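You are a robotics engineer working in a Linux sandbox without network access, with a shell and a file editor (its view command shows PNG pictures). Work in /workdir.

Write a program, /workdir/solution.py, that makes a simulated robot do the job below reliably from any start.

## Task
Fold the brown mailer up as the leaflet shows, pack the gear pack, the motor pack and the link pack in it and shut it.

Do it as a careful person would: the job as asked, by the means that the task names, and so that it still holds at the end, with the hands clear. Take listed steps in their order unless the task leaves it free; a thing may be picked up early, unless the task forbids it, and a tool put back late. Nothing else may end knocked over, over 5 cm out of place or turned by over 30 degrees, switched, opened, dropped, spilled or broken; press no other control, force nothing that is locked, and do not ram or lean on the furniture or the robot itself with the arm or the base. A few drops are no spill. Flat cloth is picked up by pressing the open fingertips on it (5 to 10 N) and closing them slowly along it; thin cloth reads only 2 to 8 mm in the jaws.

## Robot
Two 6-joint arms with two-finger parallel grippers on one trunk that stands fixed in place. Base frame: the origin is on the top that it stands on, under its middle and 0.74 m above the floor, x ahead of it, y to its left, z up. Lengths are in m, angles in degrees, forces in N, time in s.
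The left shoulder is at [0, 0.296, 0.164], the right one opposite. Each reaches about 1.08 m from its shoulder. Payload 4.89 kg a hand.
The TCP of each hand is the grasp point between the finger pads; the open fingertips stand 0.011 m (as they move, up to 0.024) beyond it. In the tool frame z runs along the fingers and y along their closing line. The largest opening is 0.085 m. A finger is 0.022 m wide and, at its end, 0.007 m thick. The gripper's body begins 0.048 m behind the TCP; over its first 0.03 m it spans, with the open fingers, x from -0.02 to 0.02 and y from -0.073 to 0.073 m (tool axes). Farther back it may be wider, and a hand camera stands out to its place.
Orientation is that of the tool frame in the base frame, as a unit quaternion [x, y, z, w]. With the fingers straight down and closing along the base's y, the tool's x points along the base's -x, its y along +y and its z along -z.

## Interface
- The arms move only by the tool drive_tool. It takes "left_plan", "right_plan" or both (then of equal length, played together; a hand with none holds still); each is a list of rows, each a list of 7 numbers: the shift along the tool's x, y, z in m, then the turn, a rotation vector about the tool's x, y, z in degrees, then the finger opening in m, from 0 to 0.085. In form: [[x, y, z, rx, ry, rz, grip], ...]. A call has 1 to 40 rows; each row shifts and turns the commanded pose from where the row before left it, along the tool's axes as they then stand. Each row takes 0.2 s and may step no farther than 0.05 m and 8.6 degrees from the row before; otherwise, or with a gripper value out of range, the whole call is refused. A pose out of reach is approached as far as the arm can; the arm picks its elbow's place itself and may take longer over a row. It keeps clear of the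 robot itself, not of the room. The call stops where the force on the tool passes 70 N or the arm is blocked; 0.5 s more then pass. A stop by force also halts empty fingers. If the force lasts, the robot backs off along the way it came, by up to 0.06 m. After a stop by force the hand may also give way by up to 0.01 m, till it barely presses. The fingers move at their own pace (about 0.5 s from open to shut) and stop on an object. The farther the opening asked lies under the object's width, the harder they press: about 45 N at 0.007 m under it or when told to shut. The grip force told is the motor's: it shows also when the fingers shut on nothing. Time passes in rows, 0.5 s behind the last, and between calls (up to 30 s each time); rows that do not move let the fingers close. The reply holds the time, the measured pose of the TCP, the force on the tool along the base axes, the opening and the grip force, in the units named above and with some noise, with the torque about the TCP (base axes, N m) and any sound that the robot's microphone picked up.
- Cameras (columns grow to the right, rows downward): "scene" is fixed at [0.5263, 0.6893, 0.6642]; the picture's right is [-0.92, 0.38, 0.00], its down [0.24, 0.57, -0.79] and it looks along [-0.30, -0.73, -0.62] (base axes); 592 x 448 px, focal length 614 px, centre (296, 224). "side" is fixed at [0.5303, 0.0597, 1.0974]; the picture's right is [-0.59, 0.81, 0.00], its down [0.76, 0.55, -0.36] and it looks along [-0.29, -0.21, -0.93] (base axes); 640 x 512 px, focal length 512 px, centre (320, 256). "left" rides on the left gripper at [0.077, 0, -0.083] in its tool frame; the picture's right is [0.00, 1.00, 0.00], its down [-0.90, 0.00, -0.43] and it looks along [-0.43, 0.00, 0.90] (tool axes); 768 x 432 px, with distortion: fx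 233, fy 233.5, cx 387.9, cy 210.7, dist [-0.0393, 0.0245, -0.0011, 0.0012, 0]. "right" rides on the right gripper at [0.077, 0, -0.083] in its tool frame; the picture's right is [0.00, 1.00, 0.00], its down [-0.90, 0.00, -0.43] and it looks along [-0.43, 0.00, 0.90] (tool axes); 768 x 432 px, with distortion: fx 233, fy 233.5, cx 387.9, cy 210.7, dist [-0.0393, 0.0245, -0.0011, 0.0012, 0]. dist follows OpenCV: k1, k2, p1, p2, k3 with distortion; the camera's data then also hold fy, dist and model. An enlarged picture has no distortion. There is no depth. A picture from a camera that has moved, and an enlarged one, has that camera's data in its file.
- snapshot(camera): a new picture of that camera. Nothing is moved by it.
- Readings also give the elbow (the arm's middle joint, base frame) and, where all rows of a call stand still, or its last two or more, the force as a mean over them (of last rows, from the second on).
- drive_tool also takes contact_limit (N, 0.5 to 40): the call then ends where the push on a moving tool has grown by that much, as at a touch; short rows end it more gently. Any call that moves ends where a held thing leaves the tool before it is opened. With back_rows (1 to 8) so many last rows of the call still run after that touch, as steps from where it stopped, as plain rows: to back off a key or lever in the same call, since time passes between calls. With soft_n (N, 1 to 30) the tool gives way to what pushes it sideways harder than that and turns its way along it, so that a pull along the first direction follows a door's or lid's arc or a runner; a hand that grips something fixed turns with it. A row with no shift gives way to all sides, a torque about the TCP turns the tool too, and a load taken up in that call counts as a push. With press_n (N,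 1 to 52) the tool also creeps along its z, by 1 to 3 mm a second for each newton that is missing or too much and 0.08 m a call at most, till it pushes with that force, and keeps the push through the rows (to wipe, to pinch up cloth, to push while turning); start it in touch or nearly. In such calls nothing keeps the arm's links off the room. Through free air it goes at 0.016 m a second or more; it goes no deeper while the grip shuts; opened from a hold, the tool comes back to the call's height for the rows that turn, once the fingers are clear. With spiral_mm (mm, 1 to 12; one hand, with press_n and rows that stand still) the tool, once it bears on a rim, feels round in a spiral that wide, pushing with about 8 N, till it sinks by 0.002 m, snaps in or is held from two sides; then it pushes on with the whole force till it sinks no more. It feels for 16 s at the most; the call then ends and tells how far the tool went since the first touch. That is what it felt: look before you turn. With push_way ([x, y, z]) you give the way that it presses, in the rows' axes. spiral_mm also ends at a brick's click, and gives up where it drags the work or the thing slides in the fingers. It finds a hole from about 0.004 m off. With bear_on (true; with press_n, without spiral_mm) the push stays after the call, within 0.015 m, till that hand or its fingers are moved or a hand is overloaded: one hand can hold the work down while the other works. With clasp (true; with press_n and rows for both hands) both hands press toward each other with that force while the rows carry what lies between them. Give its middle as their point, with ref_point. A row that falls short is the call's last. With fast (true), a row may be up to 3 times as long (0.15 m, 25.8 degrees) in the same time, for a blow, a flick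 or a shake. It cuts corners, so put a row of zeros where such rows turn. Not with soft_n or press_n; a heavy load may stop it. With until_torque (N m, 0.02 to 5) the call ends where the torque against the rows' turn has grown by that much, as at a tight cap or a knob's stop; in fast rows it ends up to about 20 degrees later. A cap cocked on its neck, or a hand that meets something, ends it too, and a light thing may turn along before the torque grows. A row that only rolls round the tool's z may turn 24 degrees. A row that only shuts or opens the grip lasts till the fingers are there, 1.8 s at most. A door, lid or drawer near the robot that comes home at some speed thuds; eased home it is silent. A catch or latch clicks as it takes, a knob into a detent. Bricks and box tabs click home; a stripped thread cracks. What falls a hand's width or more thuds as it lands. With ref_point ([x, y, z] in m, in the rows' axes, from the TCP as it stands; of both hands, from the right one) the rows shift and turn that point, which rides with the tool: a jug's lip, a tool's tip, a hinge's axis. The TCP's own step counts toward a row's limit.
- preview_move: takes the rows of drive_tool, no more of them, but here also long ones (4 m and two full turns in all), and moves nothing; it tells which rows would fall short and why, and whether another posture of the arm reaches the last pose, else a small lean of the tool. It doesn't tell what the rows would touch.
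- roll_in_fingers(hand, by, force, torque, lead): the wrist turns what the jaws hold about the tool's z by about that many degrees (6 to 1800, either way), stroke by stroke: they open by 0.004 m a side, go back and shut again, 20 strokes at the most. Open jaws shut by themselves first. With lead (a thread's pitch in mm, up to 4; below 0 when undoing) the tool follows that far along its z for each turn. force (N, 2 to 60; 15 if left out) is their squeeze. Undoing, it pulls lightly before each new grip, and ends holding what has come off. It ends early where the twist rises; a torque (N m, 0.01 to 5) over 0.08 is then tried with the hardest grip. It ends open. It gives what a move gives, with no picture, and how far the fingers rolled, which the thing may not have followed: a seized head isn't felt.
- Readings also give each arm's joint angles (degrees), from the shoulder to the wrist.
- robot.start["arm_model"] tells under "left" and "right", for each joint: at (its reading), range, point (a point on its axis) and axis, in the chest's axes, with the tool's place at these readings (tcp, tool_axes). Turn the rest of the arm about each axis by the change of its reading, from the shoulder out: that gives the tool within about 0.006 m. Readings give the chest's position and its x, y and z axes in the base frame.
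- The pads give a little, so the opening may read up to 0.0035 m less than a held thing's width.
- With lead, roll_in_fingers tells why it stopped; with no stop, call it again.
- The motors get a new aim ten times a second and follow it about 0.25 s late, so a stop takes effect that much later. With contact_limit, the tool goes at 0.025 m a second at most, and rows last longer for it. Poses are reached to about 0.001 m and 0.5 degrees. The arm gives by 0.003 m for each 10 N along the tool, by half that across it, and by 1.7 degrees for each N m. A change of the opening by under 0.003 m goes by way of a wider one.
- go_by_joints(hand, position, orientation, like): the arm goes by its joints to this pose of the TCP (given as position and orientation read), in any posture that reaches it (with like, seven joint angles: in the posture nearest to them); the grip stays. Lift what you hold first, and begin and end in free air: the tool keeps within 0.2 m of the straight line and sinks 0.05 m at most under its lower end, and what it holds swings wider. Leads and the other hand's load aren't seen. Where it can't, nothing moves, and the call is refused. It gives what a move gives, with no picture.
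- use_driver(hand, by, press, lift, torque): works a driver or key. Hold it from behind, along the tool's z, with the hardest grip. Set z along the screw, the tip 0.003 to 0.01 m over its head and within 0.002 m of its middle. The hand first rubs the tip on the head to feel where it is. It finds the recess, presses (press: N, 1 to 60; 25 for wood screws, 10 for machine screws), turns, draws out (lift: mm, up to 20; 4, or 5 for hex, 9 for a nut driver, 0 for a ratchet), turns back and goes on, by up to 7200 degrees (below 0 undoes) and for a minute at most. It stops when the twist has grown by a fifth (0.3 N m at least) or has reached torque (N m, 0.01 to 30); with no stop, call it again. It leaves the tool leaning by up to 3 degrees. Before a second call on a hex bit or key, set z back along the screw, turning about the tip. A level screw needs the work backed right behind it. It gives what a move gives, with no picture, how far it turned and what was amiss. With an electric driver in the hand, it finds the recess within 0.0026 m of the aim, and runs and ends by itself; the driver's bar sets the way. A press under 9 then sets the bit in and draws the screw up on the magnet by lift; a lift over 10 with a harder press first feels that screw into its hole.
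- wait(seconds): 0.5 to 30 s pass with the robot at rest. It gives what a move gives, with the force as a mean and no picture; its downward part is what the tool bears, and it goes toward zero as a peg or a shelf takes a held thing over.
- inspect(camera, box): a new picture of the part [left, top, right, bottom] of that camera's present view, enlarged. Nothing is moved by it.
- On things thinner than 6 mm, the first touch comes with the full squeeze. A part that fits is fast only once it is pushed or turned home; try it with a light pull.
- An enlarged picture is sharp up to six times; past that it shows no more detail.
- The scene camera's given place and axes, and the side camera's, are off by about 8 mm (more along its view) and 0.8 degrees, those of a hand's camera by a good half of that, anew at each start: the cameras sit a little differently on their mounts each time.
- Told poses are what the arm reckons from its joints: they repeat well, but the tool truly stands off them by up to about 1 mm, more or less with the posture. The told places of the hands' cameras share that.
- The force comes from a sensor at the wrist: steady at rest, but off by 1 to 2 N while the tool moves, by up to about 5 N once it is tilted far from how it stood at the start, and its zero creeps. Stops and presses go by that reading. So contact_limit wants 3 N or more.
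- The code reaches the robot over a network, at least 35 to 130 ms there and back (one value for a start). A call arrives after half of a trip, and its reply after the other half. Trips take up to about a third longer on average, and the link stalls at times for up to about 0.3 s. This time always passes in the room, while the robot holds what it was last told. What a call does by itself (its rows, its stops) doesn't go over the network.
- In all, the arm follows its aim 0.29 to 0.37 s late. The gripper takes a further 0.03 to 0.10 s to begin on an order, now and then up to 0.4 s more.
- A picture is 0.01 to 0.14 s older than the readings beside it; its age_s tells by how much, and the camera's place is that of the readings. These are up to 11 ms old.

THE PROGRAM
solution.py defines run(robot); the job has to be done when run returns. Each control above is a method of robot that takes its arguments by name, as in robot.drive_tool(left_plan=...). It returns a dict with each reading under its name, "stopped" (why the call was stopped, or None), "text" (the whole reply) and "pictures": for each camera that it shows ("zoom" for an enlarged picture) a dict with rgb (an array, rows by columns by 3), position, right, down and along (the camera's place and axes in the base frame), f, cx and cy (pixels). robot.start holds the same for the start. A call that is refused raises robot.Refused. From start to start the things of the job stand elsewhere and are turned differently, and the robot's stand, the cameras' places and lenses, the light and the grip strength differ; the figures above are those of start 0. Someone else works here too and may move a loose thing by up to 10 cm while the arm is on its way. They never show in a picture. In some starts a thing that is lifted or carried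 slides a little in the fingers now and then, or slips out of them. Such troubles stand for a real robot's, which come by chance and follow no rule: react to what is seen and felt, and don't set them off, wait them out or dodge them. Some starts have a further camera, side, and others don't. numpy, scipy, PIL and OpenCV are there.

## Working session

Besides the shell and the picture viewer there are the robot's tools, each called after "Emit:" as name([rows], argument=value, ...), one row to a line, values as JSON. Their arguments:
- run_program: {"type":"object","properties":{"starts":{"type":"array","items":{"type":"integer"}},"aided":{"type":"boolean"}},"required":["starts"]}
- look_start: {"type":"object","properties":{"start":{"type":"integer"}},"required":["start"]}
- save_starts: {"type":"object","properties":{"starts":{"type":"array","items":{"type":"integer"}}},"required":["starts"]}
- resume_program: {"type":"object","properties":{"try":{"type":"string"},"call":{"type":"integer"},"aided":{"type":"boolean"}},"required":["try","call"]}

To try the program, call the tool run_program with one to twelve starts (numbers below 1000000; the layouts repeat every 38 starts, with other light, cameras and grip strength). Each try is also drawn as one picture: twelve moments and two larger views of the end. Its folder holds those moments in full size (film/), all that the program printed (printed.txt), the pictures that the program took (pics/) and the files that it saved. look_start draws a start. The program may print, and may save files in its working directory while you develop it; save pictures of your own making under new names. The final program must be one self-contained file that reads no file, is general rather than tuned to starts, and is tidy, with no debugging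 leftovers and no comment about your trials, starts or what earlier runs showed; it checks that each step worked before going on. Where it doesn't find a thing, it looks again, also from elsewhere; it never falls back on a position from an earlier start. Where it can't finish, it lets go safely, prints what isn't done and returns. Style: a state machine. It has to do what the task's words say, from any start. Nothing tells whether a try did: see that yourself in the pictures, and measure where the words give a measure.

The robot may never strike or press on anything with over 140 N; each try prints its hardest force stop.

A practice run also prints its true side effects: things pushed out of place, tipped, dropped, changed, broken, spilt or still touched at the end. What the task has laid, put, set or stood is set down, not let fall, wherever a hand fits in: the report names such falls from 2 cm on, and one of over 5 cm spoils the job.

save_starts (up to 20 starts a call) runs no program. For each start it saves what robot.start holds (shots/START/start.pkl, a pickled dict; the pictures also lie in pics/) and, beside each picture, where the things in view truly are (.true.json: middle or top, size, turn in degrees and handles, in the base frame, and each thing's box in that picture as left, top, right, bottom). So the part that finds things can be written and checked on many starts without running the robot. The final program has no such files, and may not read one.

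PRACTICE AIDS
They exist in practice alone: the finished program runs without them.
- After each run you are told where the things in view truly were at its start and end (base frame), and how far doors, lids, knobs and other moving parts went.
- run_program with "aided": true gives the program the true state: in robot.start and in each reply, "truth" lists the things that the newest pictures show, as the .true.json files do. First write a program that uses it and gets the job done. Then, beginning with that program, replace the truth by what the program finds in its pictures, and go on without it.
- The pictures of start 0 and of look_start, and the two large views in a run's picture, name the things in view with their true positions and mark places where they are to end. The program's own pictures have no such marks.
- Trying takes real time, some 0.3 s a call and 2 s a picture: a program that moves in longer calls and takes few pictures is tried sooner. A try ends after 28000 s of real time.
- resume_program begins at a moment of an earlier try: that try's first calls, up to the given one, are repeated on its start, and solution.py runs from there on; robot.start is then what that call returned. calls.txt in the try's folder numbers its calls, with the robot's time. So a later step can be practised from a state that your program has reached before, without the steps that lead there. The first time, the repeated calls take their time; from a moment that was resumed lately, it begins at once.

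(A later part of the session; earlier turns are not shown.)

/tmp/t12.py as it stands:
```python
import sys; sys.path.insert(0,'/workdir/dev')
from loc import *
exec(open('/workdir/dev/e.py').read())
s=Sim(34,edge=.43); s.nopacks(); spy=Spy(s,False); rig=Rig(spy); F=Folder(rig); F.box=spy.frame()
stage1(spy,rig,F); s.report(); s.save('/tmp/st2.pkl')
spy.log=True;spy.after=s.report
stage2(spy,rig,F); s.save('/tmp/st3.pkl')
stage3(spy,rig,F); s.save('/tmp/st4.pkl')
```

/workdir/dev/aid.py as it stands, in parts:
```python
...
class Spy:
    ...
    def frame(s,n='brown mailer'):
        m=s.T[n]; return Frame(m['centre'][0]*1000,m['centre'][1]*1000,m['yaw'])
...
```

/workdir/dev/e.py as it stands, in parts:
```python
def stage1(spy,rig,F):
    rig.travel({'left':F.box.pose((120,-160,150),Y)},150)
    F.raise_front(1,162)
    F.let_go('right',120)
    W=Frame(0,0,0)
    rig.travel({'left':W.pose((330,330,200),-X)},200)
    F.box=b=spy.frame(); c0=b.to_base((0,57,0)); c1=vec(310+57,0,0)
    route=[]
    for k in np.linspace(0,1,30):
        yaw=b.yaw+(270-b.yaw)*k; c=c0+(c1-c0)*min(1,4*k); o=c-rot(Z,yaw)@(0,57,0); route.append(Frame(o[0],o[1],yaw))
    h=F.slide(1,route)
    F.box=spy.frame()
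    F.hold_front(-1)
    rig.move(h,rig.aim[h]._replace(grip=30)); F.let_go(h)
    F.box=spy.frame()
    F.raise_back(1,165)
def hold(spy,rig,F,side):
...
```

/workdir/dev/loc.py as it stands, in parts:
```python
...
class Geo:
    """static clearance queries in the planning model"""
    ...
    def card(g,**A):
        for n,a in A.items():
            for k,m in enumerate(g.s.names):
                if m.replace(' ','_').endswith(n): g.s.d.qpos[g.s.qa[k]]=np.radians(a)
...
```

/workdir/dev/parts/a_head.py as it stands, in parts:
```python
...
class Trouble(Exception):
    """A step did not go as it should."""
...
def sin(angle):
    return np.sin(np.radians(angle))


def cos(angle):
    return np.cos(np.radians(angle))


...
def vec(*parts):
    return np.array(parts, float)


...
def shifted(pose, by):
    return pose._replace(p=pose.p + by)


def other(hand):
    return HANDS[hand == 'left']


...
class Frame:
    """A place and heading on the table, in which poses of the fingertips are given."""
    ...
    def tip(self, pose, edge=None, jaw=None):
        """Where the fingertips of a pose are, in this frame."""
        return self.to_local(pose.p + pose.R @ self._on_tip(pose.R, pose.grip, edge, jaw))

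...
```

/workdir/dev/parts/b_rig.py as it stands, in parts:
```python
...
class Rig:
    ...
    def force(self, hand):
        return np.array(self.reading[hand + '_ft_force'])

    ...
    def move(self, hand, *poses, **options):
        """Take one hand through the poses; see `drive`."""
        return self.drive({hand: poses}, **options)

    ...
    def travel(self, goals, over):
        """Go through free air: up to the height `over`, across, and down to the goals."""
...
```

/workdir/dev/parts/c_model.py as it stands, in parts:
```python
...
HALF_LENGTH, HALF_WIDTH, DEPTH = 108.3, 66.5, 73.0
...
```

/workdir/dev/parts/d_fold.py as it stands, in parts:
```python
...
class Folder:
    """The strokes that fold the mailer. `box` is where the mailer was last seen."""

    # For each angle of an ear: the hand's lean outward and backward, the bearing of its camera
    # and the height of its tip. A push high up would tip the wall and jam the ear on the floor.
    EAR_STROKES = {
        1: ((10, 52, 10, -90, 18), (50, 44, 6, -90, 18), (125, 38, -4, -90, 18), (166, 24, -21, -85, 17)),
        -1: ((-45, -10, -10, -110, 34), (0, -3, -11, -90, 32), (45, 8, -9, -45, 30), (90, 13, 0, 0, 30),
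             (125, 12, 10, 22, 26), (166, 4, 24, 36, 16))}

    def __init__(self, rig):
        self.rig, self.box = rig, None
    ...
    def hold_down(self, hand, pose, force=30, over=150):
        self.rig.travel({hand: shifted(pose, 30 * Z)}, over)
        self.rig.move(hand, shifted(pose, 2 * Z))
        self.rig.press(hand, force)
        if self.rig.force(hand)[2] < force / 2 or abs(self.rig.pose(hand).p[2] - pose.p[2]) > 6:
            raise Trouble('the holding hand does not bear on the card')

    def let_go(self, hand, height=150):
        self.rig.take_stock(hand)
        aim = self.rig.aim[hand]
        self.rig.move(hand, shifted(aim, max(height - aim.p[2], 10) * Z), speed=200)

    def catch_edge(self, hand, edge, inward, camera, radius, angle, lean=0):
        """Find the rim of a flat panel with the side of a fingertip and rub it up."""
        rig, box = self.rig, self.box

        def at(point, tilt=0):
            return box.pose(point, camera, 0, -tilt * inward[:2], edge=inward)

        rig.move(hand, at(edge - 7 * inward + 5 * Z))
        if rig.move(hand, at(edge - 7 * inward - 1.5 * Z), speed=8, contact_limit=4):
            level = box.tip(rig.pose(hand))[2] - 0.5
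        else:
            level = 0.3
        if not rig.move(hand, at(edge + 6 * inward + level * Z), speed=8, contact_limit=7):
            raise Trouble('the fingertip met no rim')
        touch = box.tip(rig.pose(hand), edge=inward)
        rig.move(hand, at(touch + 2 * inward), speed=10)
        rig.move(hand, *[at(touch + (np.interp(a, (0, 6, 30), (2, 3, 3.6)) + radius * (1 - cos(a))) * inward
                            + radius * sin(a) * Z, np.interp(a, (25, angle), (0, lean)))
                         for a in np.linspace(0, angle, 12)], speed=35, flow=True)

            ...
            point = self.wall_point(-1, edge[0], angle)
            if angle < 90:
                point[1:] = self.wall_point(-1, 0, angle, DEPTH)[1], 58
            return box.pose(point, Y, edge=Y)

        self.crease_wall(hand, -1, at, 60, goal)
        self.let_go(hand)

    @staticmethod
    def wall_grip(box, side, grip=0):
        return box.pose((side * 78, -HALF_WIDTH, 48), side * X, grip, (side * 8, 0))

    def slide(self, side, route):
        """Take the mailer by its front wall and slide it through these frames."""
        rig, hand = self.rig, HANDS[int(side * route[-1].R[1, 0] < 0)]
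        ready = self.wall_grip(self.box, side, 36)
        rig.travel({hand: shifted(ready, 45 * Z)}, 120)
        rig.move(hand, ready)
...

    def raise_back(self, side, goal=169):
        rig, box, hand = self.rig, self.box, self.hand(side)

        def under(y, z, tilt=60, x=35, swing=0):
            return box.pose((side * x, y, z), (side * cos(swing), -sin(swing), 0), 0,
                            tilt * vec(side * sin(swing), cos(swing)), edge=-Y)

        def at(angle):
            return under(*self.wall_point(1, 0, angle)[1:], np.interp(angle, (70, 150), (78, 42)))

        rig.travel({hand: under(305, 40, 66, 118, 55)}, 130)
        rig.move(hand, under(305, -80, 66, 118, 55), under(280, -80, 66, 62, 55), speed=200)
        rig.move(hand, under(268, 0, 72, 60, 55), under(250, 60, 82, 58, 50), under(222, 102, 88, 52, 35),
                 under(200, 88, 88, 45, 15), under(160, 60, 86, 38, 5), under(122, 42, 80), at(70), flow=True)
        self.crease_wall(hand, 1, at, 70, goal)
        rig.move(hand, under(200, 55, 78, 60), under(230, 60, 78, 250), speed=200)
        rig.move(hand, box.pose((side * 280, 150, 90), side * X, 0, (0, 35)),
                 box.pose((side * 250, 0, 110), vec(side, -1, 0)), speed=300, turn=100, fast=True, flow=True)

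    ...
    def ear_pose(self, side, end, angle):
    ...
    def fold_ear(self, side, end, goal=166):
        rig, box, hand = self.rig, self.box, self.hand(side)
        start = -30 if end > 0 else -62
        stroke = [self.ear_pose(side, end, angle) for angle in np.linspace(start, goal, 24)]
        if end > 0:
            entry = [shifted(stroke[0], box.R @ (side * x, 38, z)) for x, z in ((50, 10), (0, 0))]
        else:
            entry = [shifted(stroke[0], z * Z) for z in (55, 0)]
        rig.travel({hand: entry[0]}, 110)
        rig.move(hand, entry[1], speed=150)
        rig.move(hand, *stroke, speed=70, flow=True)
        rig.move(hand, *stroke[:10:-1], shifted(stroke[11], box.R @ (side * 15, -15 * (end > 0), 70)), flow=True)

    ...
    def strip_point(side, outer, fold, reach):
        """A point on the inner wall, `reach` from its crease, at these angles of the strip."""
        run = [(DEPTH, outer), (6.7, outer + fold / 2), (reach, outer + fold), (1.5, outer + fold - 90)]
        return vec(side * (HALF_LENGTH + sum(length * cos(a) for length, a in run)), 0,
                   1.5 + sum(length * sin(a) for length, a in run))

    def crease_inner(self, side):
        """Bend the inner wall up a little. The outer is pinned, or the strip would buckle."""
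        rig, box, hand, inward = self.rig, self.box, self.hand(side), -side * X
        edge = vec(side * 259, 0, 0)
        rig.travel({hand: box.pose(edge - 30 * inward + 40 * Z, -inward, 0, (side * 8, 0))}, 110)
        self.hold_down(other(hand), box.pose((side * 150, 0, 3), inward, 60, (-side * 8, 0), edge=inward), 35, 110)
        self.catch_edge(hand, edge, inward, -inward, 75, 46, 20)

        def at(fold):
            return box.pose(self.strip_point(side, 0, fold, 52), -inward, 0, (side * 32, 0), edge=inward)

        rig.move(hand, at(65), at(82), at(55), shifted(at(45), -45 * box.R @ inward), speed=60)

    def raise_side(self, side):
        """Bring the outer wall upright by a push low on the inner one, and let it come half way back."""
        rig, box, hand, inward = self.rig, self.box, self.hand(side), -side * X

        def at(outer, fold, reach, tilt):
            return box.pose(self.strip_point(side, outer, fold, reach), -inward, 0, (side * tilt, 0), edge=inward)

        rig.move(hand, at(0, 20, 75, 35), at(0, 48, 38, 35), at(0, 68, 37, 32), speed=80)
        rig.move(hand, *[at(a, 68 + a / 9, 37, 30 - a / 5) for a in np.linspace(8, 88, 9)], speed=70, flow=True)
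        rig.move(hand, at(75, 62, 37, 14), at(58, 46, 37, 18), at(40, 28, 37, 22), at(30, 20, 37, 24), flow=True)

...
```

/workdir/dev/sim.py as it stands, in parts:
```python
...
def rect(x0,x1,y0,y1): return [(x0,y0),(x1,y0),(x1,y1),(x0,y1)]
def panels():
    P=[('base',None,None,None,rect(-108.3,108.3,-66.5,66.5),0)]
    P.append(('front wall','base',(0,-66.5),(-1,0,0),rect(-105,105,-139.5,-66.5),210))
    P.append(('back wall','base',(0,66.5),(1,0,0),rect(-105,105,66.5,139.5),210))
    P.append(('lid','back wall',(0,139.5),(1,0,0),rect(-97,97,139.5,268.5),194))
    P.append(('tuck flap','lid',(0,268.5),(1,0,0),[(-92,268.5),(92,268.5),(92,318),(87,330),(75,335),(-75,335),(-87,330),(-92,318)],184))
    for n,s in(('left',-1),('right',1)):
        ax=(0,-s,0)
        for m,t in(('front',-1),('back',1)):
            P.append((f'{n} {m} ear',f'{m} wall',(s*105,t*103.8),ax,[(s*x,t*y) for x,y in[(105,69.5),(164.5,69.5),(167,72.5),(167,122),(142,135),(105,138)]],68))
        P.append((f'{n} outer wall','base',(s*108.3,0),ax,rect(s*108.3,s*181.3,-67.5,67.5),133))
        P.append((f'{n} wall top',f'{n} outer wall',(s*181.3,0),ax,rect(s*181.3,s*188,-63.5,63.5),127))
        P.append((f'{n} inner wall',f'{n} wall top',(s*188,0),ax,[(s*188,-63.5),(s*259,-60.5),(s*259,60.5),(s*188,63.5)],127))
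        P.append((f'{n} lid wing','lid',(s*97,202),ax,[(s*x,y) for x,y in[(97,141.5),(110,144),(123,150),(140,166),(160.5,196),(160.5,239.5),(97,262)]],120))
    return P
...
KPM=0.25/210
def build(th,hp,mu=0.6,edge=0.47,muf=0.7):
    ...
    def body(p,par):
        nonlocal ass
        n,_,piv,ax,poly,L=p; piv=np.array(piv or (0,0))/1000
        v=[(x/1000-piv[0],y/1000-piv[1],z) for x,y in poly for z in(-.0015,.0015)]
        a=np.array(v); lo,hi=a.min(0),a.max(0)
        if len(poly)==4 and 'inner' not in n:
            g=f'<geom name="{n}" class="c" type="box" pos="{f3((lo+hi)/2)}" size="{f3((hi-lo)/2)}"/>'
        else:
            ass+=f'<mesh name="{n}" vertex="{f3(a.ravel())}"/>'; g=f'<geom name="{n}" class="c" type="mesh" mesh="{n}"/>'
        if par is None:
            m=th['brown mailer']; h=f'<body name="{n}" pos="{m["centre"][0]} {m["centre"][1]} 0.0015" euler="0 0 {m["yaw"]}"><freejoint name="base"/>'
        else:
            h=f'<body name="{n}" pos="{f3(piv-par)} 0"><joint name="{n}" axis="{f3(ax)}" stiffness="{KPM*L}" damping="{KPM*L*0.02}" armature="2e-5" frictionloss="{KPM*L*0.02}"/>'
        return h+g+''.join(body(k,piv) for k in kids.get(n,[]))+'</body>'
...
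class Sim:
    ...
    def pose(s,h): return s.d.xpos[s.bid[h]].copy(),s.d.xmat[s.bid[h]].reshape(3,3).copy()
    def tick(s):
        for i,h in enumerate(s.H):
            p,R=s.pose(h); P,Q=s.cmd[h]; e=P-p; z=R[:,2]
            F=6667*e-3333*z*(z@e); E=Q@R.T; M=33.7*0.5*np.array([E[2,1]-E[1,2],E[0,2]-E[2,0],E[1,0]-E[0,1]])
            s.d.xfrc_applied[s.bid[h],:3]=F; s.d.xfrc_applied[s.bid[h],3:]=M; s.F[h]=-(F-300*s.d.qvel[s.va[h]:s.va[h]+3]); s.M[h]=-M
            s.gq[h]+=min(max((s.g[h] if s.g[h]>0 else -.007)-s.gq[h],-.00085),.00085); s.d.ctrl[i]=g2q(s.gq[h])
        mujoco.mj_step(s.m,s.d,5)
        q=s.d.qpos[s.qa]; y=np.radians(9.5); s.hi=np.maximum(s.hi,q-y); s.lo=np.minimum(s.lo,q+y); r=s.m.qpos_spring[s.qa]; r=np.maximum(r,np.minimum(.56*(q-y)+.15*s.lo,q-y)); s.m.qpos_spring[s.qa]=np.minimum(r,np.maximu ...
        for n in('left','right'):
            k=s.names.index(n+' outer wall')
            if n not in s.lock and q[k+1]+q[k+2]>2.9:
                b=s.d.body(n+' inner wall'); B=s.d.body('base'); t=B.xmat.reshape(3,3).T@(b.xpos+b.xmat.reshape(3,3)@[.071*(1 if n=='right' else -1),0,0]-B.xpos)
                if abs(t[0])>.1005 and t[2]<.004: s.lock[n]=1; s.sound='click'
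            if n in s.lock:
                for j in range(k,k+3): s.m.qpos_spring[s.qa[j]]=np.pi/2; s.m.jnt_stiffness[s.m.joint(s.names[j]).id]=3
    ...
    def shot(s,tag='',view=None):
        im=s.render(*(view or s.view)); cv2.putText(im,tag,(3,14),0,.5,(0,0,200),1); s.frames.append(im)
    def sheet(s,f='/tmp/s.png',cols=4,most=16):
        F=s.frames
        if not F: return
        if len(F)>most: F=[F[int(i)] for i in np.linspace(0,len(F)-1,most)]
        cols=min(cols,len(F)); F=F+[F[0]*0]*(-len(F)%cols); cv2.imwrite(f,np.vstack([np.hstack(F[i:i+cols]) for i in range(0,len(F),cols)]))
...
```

```bash
cd /workdir && ls runs; for r in 005 006 007 008; do echo == $r; sed 's/ *$//' runs/${r}_*/printed.txt | grep -v '^$' | cut -c1-230 | tail -32; done; echo; sed 's/ *$//' runs/013_start19/printed.txt | sed -n '6,10p;67,71p;90,96p' | cut -c1-150;  sed 's/ *$//' runs/013_start32/printed.txt | sed -n '6,10p' | cut -c1-150
```

```text
003_start16
004_start6
005_start6
006_start6
007_start6
008_start6
009_start6
010_start6
011_start6
012_start19
012_start34
013_start19
013_start32
013_start34
== 005
every row is in reach
[touch] t=19.4 r:[-330.085     0.3325   23.5   ] e[-0.1  0.3 23.5] F[-0.3 -0.2  0.4] w85.2
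     [0.34, -0.075, 0.002] 85.0 0 {'right outer wall': 0.0, 'left inner wall': 0.0, 'back wall': -0.0, 'front wall': 0.0, 'right back ear': 0.0, 'right front ear': 0.0, 'right wall top': -0.0, 'left wall top': 0.0, 'right inner wa
t: 19.4
left_position: [0.3444, -0.0258, 0.027]
left_orientation: [0.043, 0.999, -0.001, -0.002]
left_ft_force: [-0.2, -0.2, 0.5]
left_ft_torque: [0.04, -0.01, 0.02]
left_width: 0.0
left_grip_force: 23.1
left_joint angles: [42.7, 20.8, 0.0, 117.5, 138.1, 89.7, 37.6]
left_elbow: [0.166, 0.3129, 0.561]
right_position: [0.3109, -0.4038, 0.0235]
right_orientation: [0.042, 0.999, 0.001, -0.002]
right_ft_force: [0.2, -0.3, 0.4]
right_ft_torque: [0.08, 0.04, 0.0]
right_width: 0.0852
right_grip_force: 0.0
right_joint angles: [-28.5, -19.1, 0.0, 159.0, 139.6, 90.0, -23.7]
right_elbow: [-0.0588, -0.347, 0.566]
right joints allow a turn about the tool's z of: [0.0, -150.0]
chest position: [-0.0001, -0.0001, 0.1642]
chest axes: [[1.0, 0.0, 0.0], [0.0, 1.0, 0.0], [0.0, 0.0, 1.0]]
{'stopped': None, 't': 19.4, 'left_position': [0.3444, -0.0258, 0.027], 'left_orientation': [0.043, 0.999, -0.001, -0.002], 'left_ft_force': [-0.2, -0.2, 0.5], 'left_ft_torque': [0.04, -0.01, 0.02], 'left_width': 0.0, 'left_grip_f
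[touch] t=22.3 r:[-330.085     0.3325   23.5   ] e[-0.1  0.3 10.5] F[-0.3 -0.1  0.2] w85.2
     [0.34, -0.075, 0.002] 85.0 0 {'right outer wall': 0.0, 'left inner wall': 0.0, 'back wall': -0.0, 'front wall': 0.0, 'right back ear': 0.0, 'right front ear': 0.0, 'right wall top': -0.0, 'left wall top': 0.0, 'right inner wa
: [[1.0, 0.0, 0.0], [0.0, 1.0, 0.0], [0.0, 0.0, 1.0]]
== 006
[low] t=5.5 l:[319.9749   0.4895  39.7   ] e[-0.   0.5 -0.3] F[ 0.  -0.4 -0.5] w85.2 r:[-30.2382   0.2656  40.6   ] e[-0.2  0.3  0.6] F[ 0.2 -0.4  0.1] w0.0
     [0.34, -0.075, 0.002] 85.0 0 {'right inner wall': 0.0, 'back wall': -0.0, 'front wall': 0.0, 'left outer wall': 0.0, 'right wall top': 0.0, 'left back ear': 0.0, 'left front ear': -0.0, 'left wall top': 0.0, 'right outer wall
STOP stopped in row 20 (left hand): the force on the tool changed by as much as was asked; the commanded pose now lies on the row's line, as far along as the tool got
[touch] t=11.6 l:[319.828   -0.1256  10.7   ] e[0. 0. 0.] F[-0.3 -0.   0.5] w85.2
     [0.34, -0.075, 0.002] 85.0 0 {'right inner wall': 0.0, 'back wall': -0.0, 'front wall': 0.0, 'left outer wall': 0.0, 'right wall top': 0.0, 'left back ear': 0.0, 'left front ear': -0.0, 'left wall top': 0.0, 'right outer wall
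STOP stopped in row 15 (left hand): the force on the tool changed by as much as was asked; the commanded pose now lies on the row's line, as far along as the tool got
[touch] t=17.9 l:[319.9102   0.0823  16.    ] e[0. 0. 0.] F[0.4 0.2 0.4] w70.3
     [0.34, -0.075, 0.002] 85.0 0 {'right inner wall': 0.0, 'back wall': -0.0, 'front wall': 0.0, 'left outer wall': 0.0, 'right wall top': 0.0, 'left back ear': 0.0, 'left front ear': -0.0, 'left wall top': 0.0, 'right outer wall
STOP stopped in row 10 (left hand): the force on the tool changed by as much as was asked; the commanded pose now lies on the row's line, as far along as the tool got
[touch] t=23.4 l:[319.7197  -0.0347  20.6   ] e[0. 0. 0.] F[ 0.4 -0.2  0.3] w50.4
     [0.34, -0.075, 0.002] 85.0 0 {'right inner wall': 0.0, 'back wall': -0.0, 'front wall': 0.0, 'left outer wall': 0.0, 'right wall top': 0.0, 'left back ear': 0.0, 'left front ear': -0.0, 'left wall top': 0.0, 'right outer wall
STOP stopped in row 8 (left hand): the force on the tool changed by as much as was asked; the commanded pose now lies on the row's line, as far along as the tool got
[touch] t=28.3 l:[319.9189  -0.0173  23.4   ] e[0. 0. 0.] F[0.3 0.  0.3] w30.5
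     [0.34, -0.075, 0.002] 85.0 0 {'right inner wall': 0.0, 'back wall': -0.0, 'front wall': 0.0, 'left outer wall': 0.0, 'right wall top': 0.0, 'left back ear': 0.0, 'left front ear': -0.0, 'left wall top': 0.0, 'right outer wall
STOP stopped in row 6 (left hand): the force on the tool changed by as much as was asked; the commanded pose now lies on the row's line, as far along as the tool got
[touch] t=33.0 l:[319.828   -0.1256  24.2   ] e[0. 0. 0.] F[0.2 0.  0.1] w15.1
     [0.34, -0.075, 0.002] 85.0 0 {'right inner wall': 0.0, 'back wall': -0.0, 'front wall': 0.0, 'left outer wall': 0.0, 'right wall top': 0.0, 'left back ear': 0.0, 'left front ear': -0.0, 'left wall top': 0.0, 'right outer wall
STOP stopped in row 7 (left hand): the force on the tool changed by as much as was asked; the commanded pose now lies on the row's line, as far along as the tool got
[touch] t=37.7 l:[320.2999   0.2168  23.9   ] e[0. 0. 0.] F[ 0.2  0.3 -0.2] w0.0
     [0.34, -0.075, 0.002] 85.0 0 {'right inner wall': 0.0, 'back wall': -0.0, 'front wall': 0.0, 'left outer wall': 0.0, 'right wall top': 0.0, 'left back ear': 0.0, 'left front ear': -0.0, 'left wall top': 0.0, 'right outer wall
[press] t=41.1 r:[-30.0303   0.1834  26.6   ] e[-0.   0.2  3.1] F[-1.8  1.9  8.5] w0.0
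     [0.34, -0.075, 0.002] 85.0 0 {'right inner wall': -0.0, 'back wall': 0.0, 'front wall': 0.0, 'left outer wall': 0.0, 'right wall top': -0.0, 'left back ear': 0.0, 'left front ear': 0.0, 'left wall top': -0.0, 'right outer wal
[ready] t=42.9 l:[280.2729  -0.0729  24.8   ] e[ 0.3 -0.1  0.3] F[ 0.1  0.3 -0.2] w0.0
     [0.34, -0.075, 0.002] 85.0 0 {'right inner wall': -0.0, 'right wall top': -0.0, 'back wall': 0.0, 'front wall': 0.0, 'left outer wall': 0.0, 'right outer wall': 0.0, 'left back ear': 0.0, 'left front ear': 0.0, 'left wall top
STOP stopped in row 22 (left hand): the force on the tool changed by as much as was asked; the commanded pose now lies on the row's line, as far along as the tool got
[edge] t=47.9 l:[264.4197  -0.1549  26.3   ] e[0. 0. 0.] F[-1.  -0.4  2. ] w0.0 r:[-30.0303   0.1834  26.7   ] e[-0.   0.2  3.2] F[-0.2 -0.2  1.2] w0.0
     [0.341, -0.075, 0.002] 85.0 0 {'right inner wall': -0.0, 'right wall top': -0.0, 'back wall': 0.0, 'front wall': 0.0, 'left outer wall': 0.0, 'right outer wall': 0.0, 'left back ear': 0.0, 'left front ear': 0.0, 'left wall to
[edge] t=49.4 l:[264.6015   0.0618  26.    ] e[ 0.2  0.2 -0.3] F[-1.4 -1.5  3.6] w0.0 r:[-29.9306   0.1921  26.7   ] e[0.1 0.2 3.2] F[ 0.1 -0.3  0.9] w0.0
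     [0.341, -0.075, 0.002] 85.0 0 {'right inner wall': -0.0, 'right wall top': -0.0, 'back wall': -0.0, 'front wall': 0.0, 'left outer wall': 0.0, 'right outer wall': 0.0, 'left back ear': 0.0, 'left front ear': 0.0, 'left wall t
== 007
[bear] t=11.8 l:[  78.7071 -188.2566   64.6   ] e[-1.3  0.1 -0.8] F[-0.7  0.4  0.2] w0.0 r:[-79.7472  49.8392  26.6   ] e[0. 0. 0.] F[-1.9  1.5  9.7] w0.0
     [0.34, -0.075, 0.002] 85.0 0 {'left back ear': 0.0, 'left outer wall': 0.0, 'back wall': 0.0, 'left wall top': -0.0, 'right front ear': -0.0, 'front wall': -0.0, 'left inner wall': -0.0, 'left lid wing': 0.0, 'left front ear'
: [[1.0, 0.0, 0.0001], [0.0, 1.0, -0.0001], [-0.0001, 0.0001, 1.0]]
20 {'front wall': 8.6, 'right front ear': -0.0} [ 1.0846 -3.2177 -1.8   ] [ 0.8506  5.1939 10.7   ] 5
  rel {'front wall': 0.6, 'right front ear': -0.0}
45 {'front wall': 12.9, 'right front ear': -0.0} [ 1.366  -2.9923 -2.4   ] [ 0.4957  4.6609 10.5   ] 9
  rel {'front wall': 0.5, 'right front ear': -0.0}
70 {'front wall': 0.5, 'right front ear': -0.0} [-0.3163  0.1731 -0.2   ] [-1.6337  1.4632 10.    ] 0
  rel {'front wall': 0.5, 'right front ear': -0.0}
90 {'front wall': 0.4, 'right front ear': -0.0} [-0.3898 -0.1345 -0.5   ] [-1.3175  1.2901  9.6   ] 0
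  rel {'front wall': 0.4, 'right front ear': -0.0}
  wait {'front wall': 0.4, 'right front ear': -0.0}
110 {'front wall': 0.4, 'right front ear': -0.0} [-0.7882 -0.1693 -0.2   ] [-1.1917  0.9999  9.6   ] 0
  rel {'front wall': 0.4, 'right front ear': -0.0}
130 {'front wall': 0.4, 'right front ear': -0.0} [-0.4545 -0.5417 -0.3   ] [-0.7845  0.9352  9.4   ] 0
  rel {'front wall': 0.4, 'right front ear': -0.0}
150 {'front wall': 0.4, 'right front ear': -0.0} [-0.9788 -0.2864 -0.5   ] [-0.8405  0.4284  9.7   ] 0
  rel {'front wall': 0.4, 'right front ear': -0.0}
170 {'front wall': 0.4, 'right front ear': -0.0} [-0.8231  0.2291 -0.2   ] [-0.7496  0.5367  9.7   ] 0
  rel {'front wall': 0.4, 'right front ear': -0.0}
  wait {'front wall': 0.4, 'right front ear': -0.0}
[end] t=113.1 l:[  79.6163 -179.1427   28.8   ] e[-0.4 -0.8  1.4] F[-0.4 -0.   0.2] w0.0 r:[-79.2579  49.9824  26.6   ] e[0.5 0.1 0. ] F[-0.5  0.6  9.8] w0.0
     [0.333, -0.07, 0.002] 90.0 0 {'left back ear': 0.6, 'left outer wall': 0.1, 'back wall': 0.0, 'front wall': 0.4, 'left wall top': -0.0, 'right front ear': -0.0, 'left inner wall': -0.0, 'left front ear': -0.0, 'left lid wing'
== 008
[bear] t=12.3 l:[  28.753  -189.8163   61.5   ] e[-1.2  0.9 -0.4] F[-1.   0.2  0. ] w0.0 r:[  0.1725 -55.8977  16.5   ] e[0. 0. 0.] F[-2.8  1.8 15.9] w85.7
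     [0.341, -0.074, 0.002] 85.0 0 {'front wall': 0.0, 'left front ear': 0.0, 'right front ear': 0.0, 'left outer wall': 0.0, 'right outer wall': 0.0, 'back wall': -0.0, 'left wall top': -0.0, 'right wall top': -0.0, 'left back ea
20 {'front wall': 21.2} [-2.0435 -1.8853 -2.1   ] [-2.4481  1.5927 15.9   ] 0 [0.341, -0.074, 0.002]
  rel {'front wall': 6.5} [-1.0485  0.5106 -0.1   ]
45 {'front wall': 44.1} [ 0.1706 -3.0969 -3.9   ] [-1.7246  1.3548 16.    ] 0 [0.341, -0.074, 0.002]
  rel {'front wall': 19.8} [-0.6587  0.645   0.4   ]
70 {'front wall': 69.4} [-0.4957 -4.6609 -5.1   ] [-2.0982  3.3298 16.2   ] 0 [0.341, -0.074, 0.002]
  rel {'front wall': 33.9} [-0.8405  0.4284  0.1   ]
90 {'front wall': 91.3} [-2.0846 -6.0045 -2.    ] [-0.2913 10.2135 13.7   ] 0 [0.342, -0.074, 0.002]
  rel {'front wall': 45.7} [-1.0049  0.0125  0.3   ]
  wait {'front wall': 45.7}
110 {'front wall': 107.6} [ -1.6626 -17.7123  -0.1   ] [ 2.7646 14.2953 13.    ] 0 [0.343, -0.074, 0.002]
  rel {'front wall': 55.6} [-1.4818  0.8742 -0.1   ]
125 {'front wall': 109.6} [  0.5487 -38.3983  16.8   ] [ 1.8346 28.3678 13.9   ] 0 [0.34, -0.074, 0.002]
  rel {'front wall': 60.5} [-1.7458  0.4496 -0.1   ]
  wait {'front wall': 60.5}
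[end] t=80.0 l:[  29.3396 -185.047    23.2   ] e[-0.7  1.2 -1.2] F[-1.1  0.5 -0.4] w0.0 r:[  0.4751 -54.767   16.2   ] e[ 0.3  1.1 -0.3] F[-1.3  4.9 16.1] w86.4
     [0.347, -0.075, 0.002] 85.0 0 {'front wall': 60.5, 'left front ear': 0.0, 'right front ear': -0.0, 'back wall': -0.0, 'left outer wall': 0.0, 'right outer wall': 0.0, 'left wall top': -0.0, 'right wall top': 0.0, 'left back e

6 10s catch_edge L(45.7,-157.9,4.4) F(0,-0,0) w0   |
7 12s catch_edge L(45.4,-157.9,-0.6) F(0,-0,1) w0 TOUCH  |
8 14s catch_edge L(45.4,-150.3,-0.4) F(0,-1,0) w0 TOUCH  |
9 15s catch_edge L(45.4,-150.3,-0.5) F(2,-7,2) w0   |
10 18s catch_edge L(45.0,-121.8,57.7) F(-0,-7,4) w0   | FW=52
67 141s catch_edge L(-276.6,0.2,3.9) F(-0,0,1) w0   |
68 142s catch_edge L(-276.6,0.3,-0.2) F(-0,0,1) w0 TOUCH  |
69 144s catch_edge L(-269.9,0.3,-0.3) F(-1,-0,0) w0 TOUCH  |
70 145s catch_edge L(-269.9,0.5,-0.3) F(-8,1,3) w0   |
71 148s catch_edge L(-244.0,0.2,50.1) F(-5,2,4) w0   | LWT=14 LIW=36
90 181s catch_edge R(277.5,-0.2,4.2) F(0,0,-0) w0   |
91 183s catch_edge R(277.3,-0.3,0.1) F(1,0,0) w0 TOUCH  |
92 184s catch_edge R(274.6,-0.2,0.2) F(0,0,-0) w0 TOUCH  |
93 185s catch_edge R(273.1,-0.3,0.2) F(1,0,-0) w0   |
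94 188s catch_edge R(247.3,0.1,50.3) F(-0,-1,-0) w0   |
95 191s crease_inner R(279.3,0.5,33.8) F(-1,-1,-1) w0   |
96 192s let_go L(160.9,-0.8,12.4) F(0,0,0) w59 stopped in row 3 (left hand): the held thing left the tool; the commanded pose is now the   |
6 10s catch_edge L(44.5,-157.1,5.8) F(-1,-0,0) w0   |
7 12s catch_edge L(44.8,-157.0,0.0) F(0,-0,1) w0 TOUCH  |
8 14s catch_edge L(45.1,-149.8,0.0) F(-1,-2,0) w0 TOUCH  |
9 15s catch_edge L(45.1,-149.8,-0.1) F(-0,-4,2) w0   |
10 18s catch_edge L(41.7,-121.6,59.0) F(-1,-8,4) w0   | brown(310,24,2,85,0) FW=51
```

```bash
cd /workdir
python3 - <<'EOF'
p='dev/parts/d_fold.py'; s=open(p).read()
i=s.index("    def catch_edge("); j=s.index("    @staticmethod\n    def wall_grip")
s=s[:i]+'''    def rub_up(self, hand, rim, inward, camera, radius):
        """Find the rim of a flat panel with the side of a fingertip, rub it up and let it go.

        The panel is left with enough of a crease for the fingertip to get under it.
        """
        rig, box = self.rig, self.box

        def at(point):
            return box.pose(point, camera, edge=inward)

        rig.move(hand, at(rim - 7 * inward + 5 * Z))
        rig.move(hand, at(rim - 7 * inward - 2 * Z), speed=8, contact_limit=4)
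        level = box.tip(rig.pose(hand))[2] * Z
        for _ in range(3):
            rig.move(hand, at(rim + 5 * inward + level), speed=8, contact_limit=7)
            touch = box.tip(rig.pose(hand), edge=inward)
            rig.move(hand, at(touch + 2 * inward), speed=10)
            if (box.tip(rig.pose(hand), edge=inward) - touch) @ inward < 0.9 and self.push(hand, inward) > 2.5:
                break
            level = level + 0.2 * Z
        else:
            raise Trouble('the fingertip met no rim')
        arc = [touch + (np.interp(a, (0, 6, 30), (2, 3, 3.4)) + radius * (1 - cos(a))) * inward + radius * sin(a) * Z
               for a in np.linspace(0, 52, 14)]
        rig.move(hand, *map(at, arc), speed=50, flow=True, rest=5)
        held = self.push(hand, inward) > 1.5
        rig.move(hand, at(arc[-1] - 45 * inward), at(rim - 20 * inward + 14 * Z))
        return held

    def push(self, hand, way):
        """How hard a hand pushes along a direction of the mailer's frame."""
        return -self.rig.force(hand) @ self.box.R @ way

    def scoop(self, hinge, inward, camera, radius):
        """Poses that bring a leaning fingertip under a raised rim and on to the panel's face."""
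        def at(angle, tilt, depth, back=0):
            rim = hinge - (radius * cos(angle) + 1.5 * sin(angle) + back) * inward + radius * sin(angle) * Z
            return self.box.pose(rim + depth * (sin(tilt) * inward - cos(tilt) * Z), camera, 0,
                                 -tilt * inward[:2], edge=inward)

        return [at(20, 24, 14, 18), at(20, 24, 14), at(35, 35, 17), at(50, 40, 19)]

    def wall_point(self, end, x, angle, radius=58):
        """A point on the outside of the front or back wall when that is folded so far."""
        return vec(x, end * (HALF_WIDTH + radius * cos(angle) + 1.5 * sin(angle)),
                   1.5 + radius * sin(angle) - 1.5 * cos(angle))

    def crease_wall(self, hand, at):
        """Push a wall nearly flat on the floor, give the crease time to set and let it come back."""
        self.rig.move(hand, *map(at, np.linspace(70, 169, 16)), speed=60, flow=True, rest=self.SETTING_ROWS)
        bore = self.push(hand, -Z) > 3
        self.rig.move(hand, *map(at, np.linspace(169, 72, 12)), speed=80, flow=True)
        if not bore:
            raise Trouble('the wall got away from the fingertip')

    def raise_front(self, side):
        rig, box, hand = self.rig, self.box, self.hand(side)
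        self.hold_down(other(hand), box.pose((-side * 60, 66, 3), -side * X, 85, (-side * 6, 0), edge=-side * X), 40)
        hinge = vec(side * 45, -HALF_WIDTH, 0)
        rig.travel({hand: box.pose(hinge + (0, -DEPTH - 20, 40), Y)}, 120)
        self.rub_up(hand, hinge - DEPTH * Y, Y, Y, DEPTH)
        rig.move(hand, *self.scoop(hinge, Y, Y, DEPTH), speed=60)
        self.crease_wall(hand, lambda angle: box.pose(self.wall_point(-1, hinge[0], angle, 55), Y, 0,
                                                      (0, np.interp(angle, (70, 150), (-38, -4))), edge=Y))
        self.let_go(hand)

'''+s[j:]
s=s.replace("def raise_back(self, side, goal=169):","def raise_back(self, side):").replace("self.crease_wall(hand, 1, at, 70, goal)","self.crease_wall(hand, at)")
s=s.replace('''    # For each angle of an ear''','''    SETTING_ROWS = 22

    # For each angle of an ear''')
s=s.replace("rig.move(hand, *stroke, speed=70, flow=True)","for k in range(0,24,4): rig.move(hand, *stroke[k:k+4], speed=70, flow=True) #DEV\n        rig.move(hand, stroke[-1], rest=self.SETTING_ROWS-8)")
s=s.replace('''        self.catch_edge(hand, edge, inward, -inward, 75, 46, 20)

        def at(fold):
            return box.pose(self.strip_point(side, 0, fold, 52), -inward, 0, (side * 32, 0), edge=inward)

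        rig.move(hand, at(65), at(82), at(55), shifted(at(45), -45 * box.R @ inward), speed=60)
''','''        self.rub_up(hand, edge, inward, -inward, 73)
''')
s=s.replace("(6.7, outer + fold / 2)","(6.7, outer + fold / 4)")
s=s.replace('''        rig.move(hand, at(0, 20, 75, 35), at(0, 48, 38, 35), at(0, 68, 37, 32), speed=80)
        rig.move(hand, *[at(a, 68 + a / 9, 37, 30 - a / 5) for a in np.linspace(8, 88, 9)], speed=70, flow=True)''','''        rig.move(hand, *self.scoop(vec(side * 186, 0, 0), inward, -inward, 73), at(0, 72, 50, 40), at(0, 74, 37, 38),
                 speed=60)
        rig.move(hand, *[at(a, 72, 37, 38 - a / 3.5) for a in np.linspace(8, 86, 9)], speed=70, flow=True, rest=10)''')
open(p,'w').write(s)
p='dev/e.py'; s=open(p).read()
s=s.replace("F.raise_front(1,162)","F.raise_front(1)").replace("F.raise_back(1,165)","F.raise_back(1)")
open(p,'w').write(s)
p='dev/sim.py'; s=open(p).read()
i=s.index("        q=s.d.qpos[s.qa]; y="); j=s.index("\n",i)
s=s[:i]+"        q=s.d.qpos[s.qa]; y=np.radians(7); r=s.m.qpos_spring[s.qa]; b=np.radians(4); s.m.qpos_spring[s.qa]=r+(np.clip(r,np.minimum(.6*(q-y),q-b),np.maximum(.6*(q+y),q+b))-r)*.005/.6"+s[j:]
s=s.replace("rect(s*181.3,s*188,-63.5,63.5),127))","rect(s*181.3,s*188,-63.5,63.5),200))").replace("(s*188,63.5)],127))","(s*188,63.5)],70))")
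s=s.replace('damping="{KPM*L*0.02}"','damping="{KPM*L*0.02}"')
open(p,'w').write(s)
EOF
python3 /tmp/t12.py > /tmp/o.txt 2>&1; grep -v '^ *pk' /tmp/o.txt | grep -v '| *$' | cut -c1-200 ; grep -o 'WARN.*' /tmp/o.txt; head -1 /tmp/o.txt
```

```text
34 70s let_go L(-47.9,-38.2,91.7) F(-0,-0,0) w60   | brown(309,0,2,-91,0) gear (-300,0,8,108,0) motor(-300,200,8,-139,0) link (-300,400,8,-103,0) FW=94 BW=93 L=-50 LFE=-50 LBE=-50 RFE=-50 RBE=-50
37 76s hold_down L(-55.3,0.0,3.8) F(1,0,28) w30   | brown(309,0,1,-91,0)
40 80s fold_ear R(138.3,-103.8,33.5) F(-0,-0,0) w0   | RFE=-35
41 81s fold_ear R(154.2,-73.0,31.7) F(0,-0,0) w0   | brown(309,0,1,-90,0) FW=97 RFE=3
42 82s fold_ear R(148.3,-46.5,32.0) F(4,-10,3) w0   | brown(312,1,4,-90,1) FW=99 LOW=2 RFE=35 ROW=-5 RWT=4
43 84s fold_ear R(120.6,-24.1,30.2) F(2,0,0) w0   | brown(312,0,1,-89,0) FW=92 LOW=0 RFE=85 ROW=0 RWT=0
44 85s fold_ear R(88.2,-23.7,26.0) F(2,1,1) w0   | RFE=130
45 86s fold_ear R(61.8,-45.0,16.5) F(1,2,1) w0   | brown(311,1,1,-89,0) FW=86 RFE=168
46 90s fold_ear R(61.9,-44.7,16.2) F(0,2,0) w0   | brown(311,1,1,-90,0) FW=85 RFE=167
47 93s fold_ear R(161.9,-44.6,100.0) F(0,-0,0) w0   | FW=89 RFE=96
50 98s fold_ear R(154.2,79.6,18.0) F(-0,0,-0) w0   | BW=95 RBE=-2
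51 99s fold_ear R(154.8,57.4,18.7) F(2,7,1) w0   | brown(308,1,2,-91,0) BW=98 L=-49 RBE=22 ROW=-2 RWT=1
52 100s fold_ear R(137.1,30.5,18.3) F(1,1,1) w0   | brown(308,1,1,-91,0) BW=92 L=-50 RBE=61 ROW=0 RWT=0
53 101s fold_ear R(108.5,20.1,18.5) F(3,0,1) w0   | RBE=96
54 102s fold_ear R(84.0,24.2,18.2) F(2,-1,1) w0   | RBE=132
55 103s fold_ear R(62.8,44.1,17.4) F(1,-2,1) w0   | BW=85 RBE=164
56 106s fold_ear R(62.8,43.8,17.2) F(1,-2,0) w0   | brown(309,1,1,-91,0)
57 109s fold_ear R(152.2,14.8,88.0) F(0,0,0) w0   | RBE=94
58 110s let_go L(-53.9,0.3,86.7) F(-0,-0,0) w30   | brown(309,1,2,-91,0)
63 117s hold_down R(55.3,-0.0,3.8) F(-1,0,28) w30   | brown(309,1,1,-91,0)
66 121s fold_ear L(-138.3,-103.9,33.5) F(0,-0,0) w0   | FW=90 LFE=-32
67 122s fold_ear L(-154.3,-72.6,31.7) F(-0,-0,0) w0   | FW=91 LFE=6
68 124s fold_ear L(-146.9,-39.8,30.1) F(-1,-0,0) w0   | LFE=46
69 126s fold_ear L(-120.4,-19.5,30.1) F(-1,0,0) w0   | LFE=86
70 127s fold_ear L(-88.0,-19.7,26.0) F(-2,1,1) w0   | LFE=126
71 128s fold_ear L(-62.1,-41.6,16.5) F(-1,2,1) w0   | FW=84 LFE=163
72 131s fold_ear L(-62.2,-41.3,16.3) F(-1,2,1) w0   | brown(308,1,1,-91,0) FW=78 LFE=161
73 135s fold_ear L(-162.2,-39.2,100.0) F(-0,-0,0) w0   | FW=81 LFE=93
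76 139s fold_ear L(-152.1,83.7,17.9) F(0,0,-0) w0   | BW=87 LBE=-4
77 140s fold_ear L(-153.5,54.6,18.1) F(-0,1,0) w0   | BW=90 LBE=29
78 141s fold_ear L(-136.2,29.0,18.2) F(-1,0,0) w0   | BW=91 LBE=63
79 142s fold_ear L(-107.6,18.7,18.3) F(-2,-0,1) w0   | LBE=97
80 143s fold_ear L(-83.3,22.9,18.3) F(-2,-1,1) w0   | brown(308,0,1,-91,0) BW=88 LBE=131
81 144s fold_ear L(-63.7,42.0,19.6) F(-7,-2,9) w0   | FW=82 BW=73 L=-51 LBE=157
82 148s fold_ear L(-64.0,41.8,19.7) F(-4,-2,10) w0   | brown(309,0,1,-91,0) BW=64 LBE=154
83 150s fold_ear L(-152.0,13.7,88.0) F(-0,0,0) w0   | FW=81 BW=55 LBE=89
84 152s let_go R(54.1,-0.1,86.7) F(0,-0,0) w30   | brown(309,0,2,-91,0) BW=50
85 154s crease_inner L(-289.0,-0.0,40.0) F(0,-0,-0) w0   | brown(309,0,3,-91,1) BW=34
86 156s hold_down R(-161.0,-1.0,34.5) F(-0,0,-0) w60   | brown(310,0,12,-91,9) BW=23 L=-50
87 157s hold_down R(-161.0,-0.1,6.5) F(0,-0,0) w60   | brown(309,0,2,-91,1) BW=17
88 158s hold_down R(-160.5,-0.1,4.7) F(-1,0,33) w61   | brown(309,0,2,-91,0) BW=8 LWT=1 LIW=-1
89 159s rub_up L(-277.2,0.1,5.0) F(-0,0,-0) w0   | BW=3
90 161s rub_up L(-277.2,0.1,0.1) F(-0,-0,0) w0 TOUCH  | BW=0
91 162s rub_up L(-270.0,0.1,0.1) F(-1,-0,0) w0 TOUCH  | brown(309,-1,2,-91,0)
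93 166s rub_up L(-239.5,-0.0,57.6) F(-1,0,-0) w0   | brown(309,-2,2,-91,0) LWT=11 LIW=45
94 168s rub_up L(-291.1,0.1,14.0) F(0,-0,-0) w0   | LWT=2 LIW=21
98 173s hold_down R(55.3,0.0,3.8) F(-1,0,28) w30   | brown(309,-2,1,-91,0)
99 177s raise_side L(-208.1,-0.0,32.1) F(-1,-0,0) w0   | LOW=12 LWT=9 LIW=41
100 182s raise_side L(-89.0,-0.0,93.8) F(-1,-0,1) w0   | LOW=87 LWT=16 LIW=53
101 184s raise_side L(-212.1,-0.0,64.8) F(0,-0,-0) w0   | LOW=47 LWT=5 LIW=28
102 185s let_go R(55.3,-0.0,86.7) F(0,-0,0) w30   | brown(309,-2,2,-91,0)
109 194s hold_down L(160.4,0.0,4.7) F(1,-0,33) w61   | RWT=1 RIW=-1
113 199s rub_up R(269.7,-0.1,0.1) F(9,-0,0) w0   | brown(309,-1,2,-91,0)
114 202s rub_up R(239.6,-0.1,57.6) F(1,0,-0) w0   | RWT=11 RIW=45
115 204s rub_up R(291.1,-0.1,14.0) F(-0,-0,-0) w0   | RWT=2 RIW=21
119 209s hold_down L(-55.3,0.0,3.8) F(1,0,28) w30   | brown(309,-1,1,-91,0)
120 213s raise_side R(208.1,0.0,32.1) F(1,-0,0) w0   | brown(309,0,1,-91,0) ROW=12 RWT=9 RIW=41
121 218s raise_side R(89.2,0.2,93.8) F(1,-0,1) w0   | ROW=87 RWT=16 RIW=53
122 220s raise_side R(212.3,0.0,64.8) F(-0,0,-0) w0   | ROW=47 RWT=5 RIW=28
124 224s roll_side R(87.0,0.2,63.1) F(1,-0,1) w52   | ROW=90 RWT=24 RIW=77
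125 225s roll_side R(90.7,0.2,33.6) F(0,0,2) w40   | RFE=90 ROW=89 RWT=34 RIW=111
126 227s roll_side R(104.1,0.0,31.1) F(-3,0,0) w12   | FW=82 ROW=90 RWT=48 RIW=128
127 228s roll_side R(105.5,0.0,31.4) F(2,0,2) w8   | FW=83 RWT=49 RIW=131
128 229s roll_side R(102.0,0.0,31.3) F(-1,0,1) w26   | RWT=43 RIW=121
129 230s let_go R(102.1,0.0,126.1) F(0,-0,0) w26   | FW=81 RFE=94 ROW=49 RWT=25 RIW=74
130 231s let_go L(-55.1,0.0,146.7) F(-0,-0,0) w30   | brown(309,0,2,-91,0)
135 239s hold_down R(55.3,0.0,3.8) F(-1,0,28) w30   | brown(309,0,1,-91,0)
137 243s roll_side L(-86.8,-0.0,63.0) F(-1,-0,1) w52   | LOW=90 LWT=24 LIW=77
138 245s roll_side L(-90.5,-0.0,33.6) F(-0,-0,2) w40   | brown(309,-1,1,-91,0) LFE=90 LOW=89 LWT=34 LIW=111
139 246s roll_side L(-103.9,0.0,31.1) F(3,0,0) w12   | brown(309,0,1,-91,0) FW=82 LOW=90 LWT=48 LIW=128
140 248s roll_side L(-105.4,-0.0,31.3) F(-1,-0,2) w8   | brown(309,-1,1,-91,0) FW=83 LWT=49 LIW=130
141 248s roll_side L(-102.0,0.0,31.3) F(1,0,1) w26   | LWT=43 LIW=122
142 249s let_go L(-102.1,-0.0,126.1) F(-0,-0,0) w26   | FW=81 LFE=93 LOW=49 LWT=25 LIW=75
WARN {'right w2-table': -20}
WARN {'Lw3-Rw3': 20}
WARN {'Lw3-Rw3': 20}
WARN {'right cam-sh': 25}
        pk 32.9 36.8 right padb|base 9.3, right pada|back wall 9.2, left pada|table 0.4, left padb|table 1.2, left pada|front wall 4.6, left padb|front wall 5.9, right padb|front wall 12.3, right pada|front wall 12.4, left padb|base 5.7, left pada|base 5.7, right folla|tuck flap 0.9, right pada|lid 4.1, left body|tuck flap 1.3, right padb|back wall 18.8, left body|lid 3.4   WARN {'right w2-table': -20}
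```

```bash
cd /workdir && grep -A1 -E '^(42|45|46|55|71|72|80|81|82|83) ' /tmp/o.txt | sed 's/[a-z]* pad.|base [0-9.]*,*//g' | cut -c1-300; sed -i 's/b=np.radians(4)/b=np.radians(8)/' dev/sim.py; cat > /tmp/t13.py <<'EOF'
import sys; sys.path.insert(0,'/workdir/dev')
from loc import *
box=Frame(310,0,-90); G=Geo(box); F=Folder(G.rig); F.box=box
for end,nm in((-1,'right_front_ear'),(1,'right_back_ear')):
  for a in(125,166):
    G.card(front_wall=88,back_wall=88,lid=-42,right_front_ear=92,right_back_ear=-40); G.card(**{nm:a})
    G.hand('right',F.ear_pose(1,end,a)); G.hand('left',box.pose((-66,0,3),-X,30,(-5,0),edge=-X)); mujoco.mj_kinematics(G.s.m,G.s.d)
    G.s.shot(f'{end} {a}',(90,5,400,320,1300,(.08,0,.08))); G.s.shot('',(-10 if end>0 else -170,40,400,320,1300,(.06,0,.06)))
G.s.sheet()
EOF
python3 /tmp/t13.py
```

```text
42 82s fold_ear R(148.3,-46.5,32.0) F(4,-10,3) w0   | brown(312,1,4,-90,1) FW=99 LOW=2 RFE=35 ROW=-5 RWT=4
        pk 34.4 23.5   right padb|right front ear 22.4, left follb|front wall 1.7  
--
45 86s fold_ear R(61.8,-45.0,16.5) F(1,2,1) w0   | brown(311,1,1,-89,0) FW=86 RFE=168
        pk 28.1 7.8   right pada|right front ear 2.9  
46 90s fold_ear R(61.9,-44.7,16.2) F(0,2,0) w0   | brown(311,1,1,-90,0) FW=85 RFE=167
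        pk 28.2 2.5   right pada|right front ear 2.2  
--
55 103s fold_ear R(62.8,44.1,17.4) F(1,-2,1) w0   | BW=85 RBE=164
        pk 28.2 6.9   right pada|right back ear 2.4, right cam|front wall 0.5  
--
71 128s fold_ear L(-62.1,-41.6,16.5) F(-1,2,1) w0   | FW=84 LFE=163
        pk 7.5 28.1   left padb|left front ear 3.5  
72 131s fold_ear L(-62.2,-41.3,16.3) F(-1,2,1) w0   | brown(308,1,1,-91,0) FW=78 LFE=161
        pk 2.4 28.1   left padb|left front ear 2.1  
--
80 143s fold_ear L(-83.3,22.9,18.3) F(-2,-1,1) w0   | brown(308,0,1,-91,0) BW=88 LBE=131
        pk 7.5 28.1   left padb|left back ear 3.1  
81 144s fold_ear L(-63.7,42.0,19.6) F(-7,-2,9) w0   | FW=82 BW=73 L=-51 LBE=157
        pk 13.2 28.2   left padb|left back ear 2.3, left cam|front wall 9.9  
82 148s fold_ear L(-64.0,41.8,19.7) F(-4,-2,10) w0   | brown(309,0,1,-91,0) BW=64 LBE=154
        pk 11.8 28.1   left cam|front wall 9.7, left padb|left back ear 2.0  
83 150s fold_ear L(-152.0,13.7,88.0) F(-0,0,0) w0   | FW=81 BW=55 LBE=89
        pk 11.0 28.1   left cam|front wall 8.9, left padb|left back ear 2.3  
```

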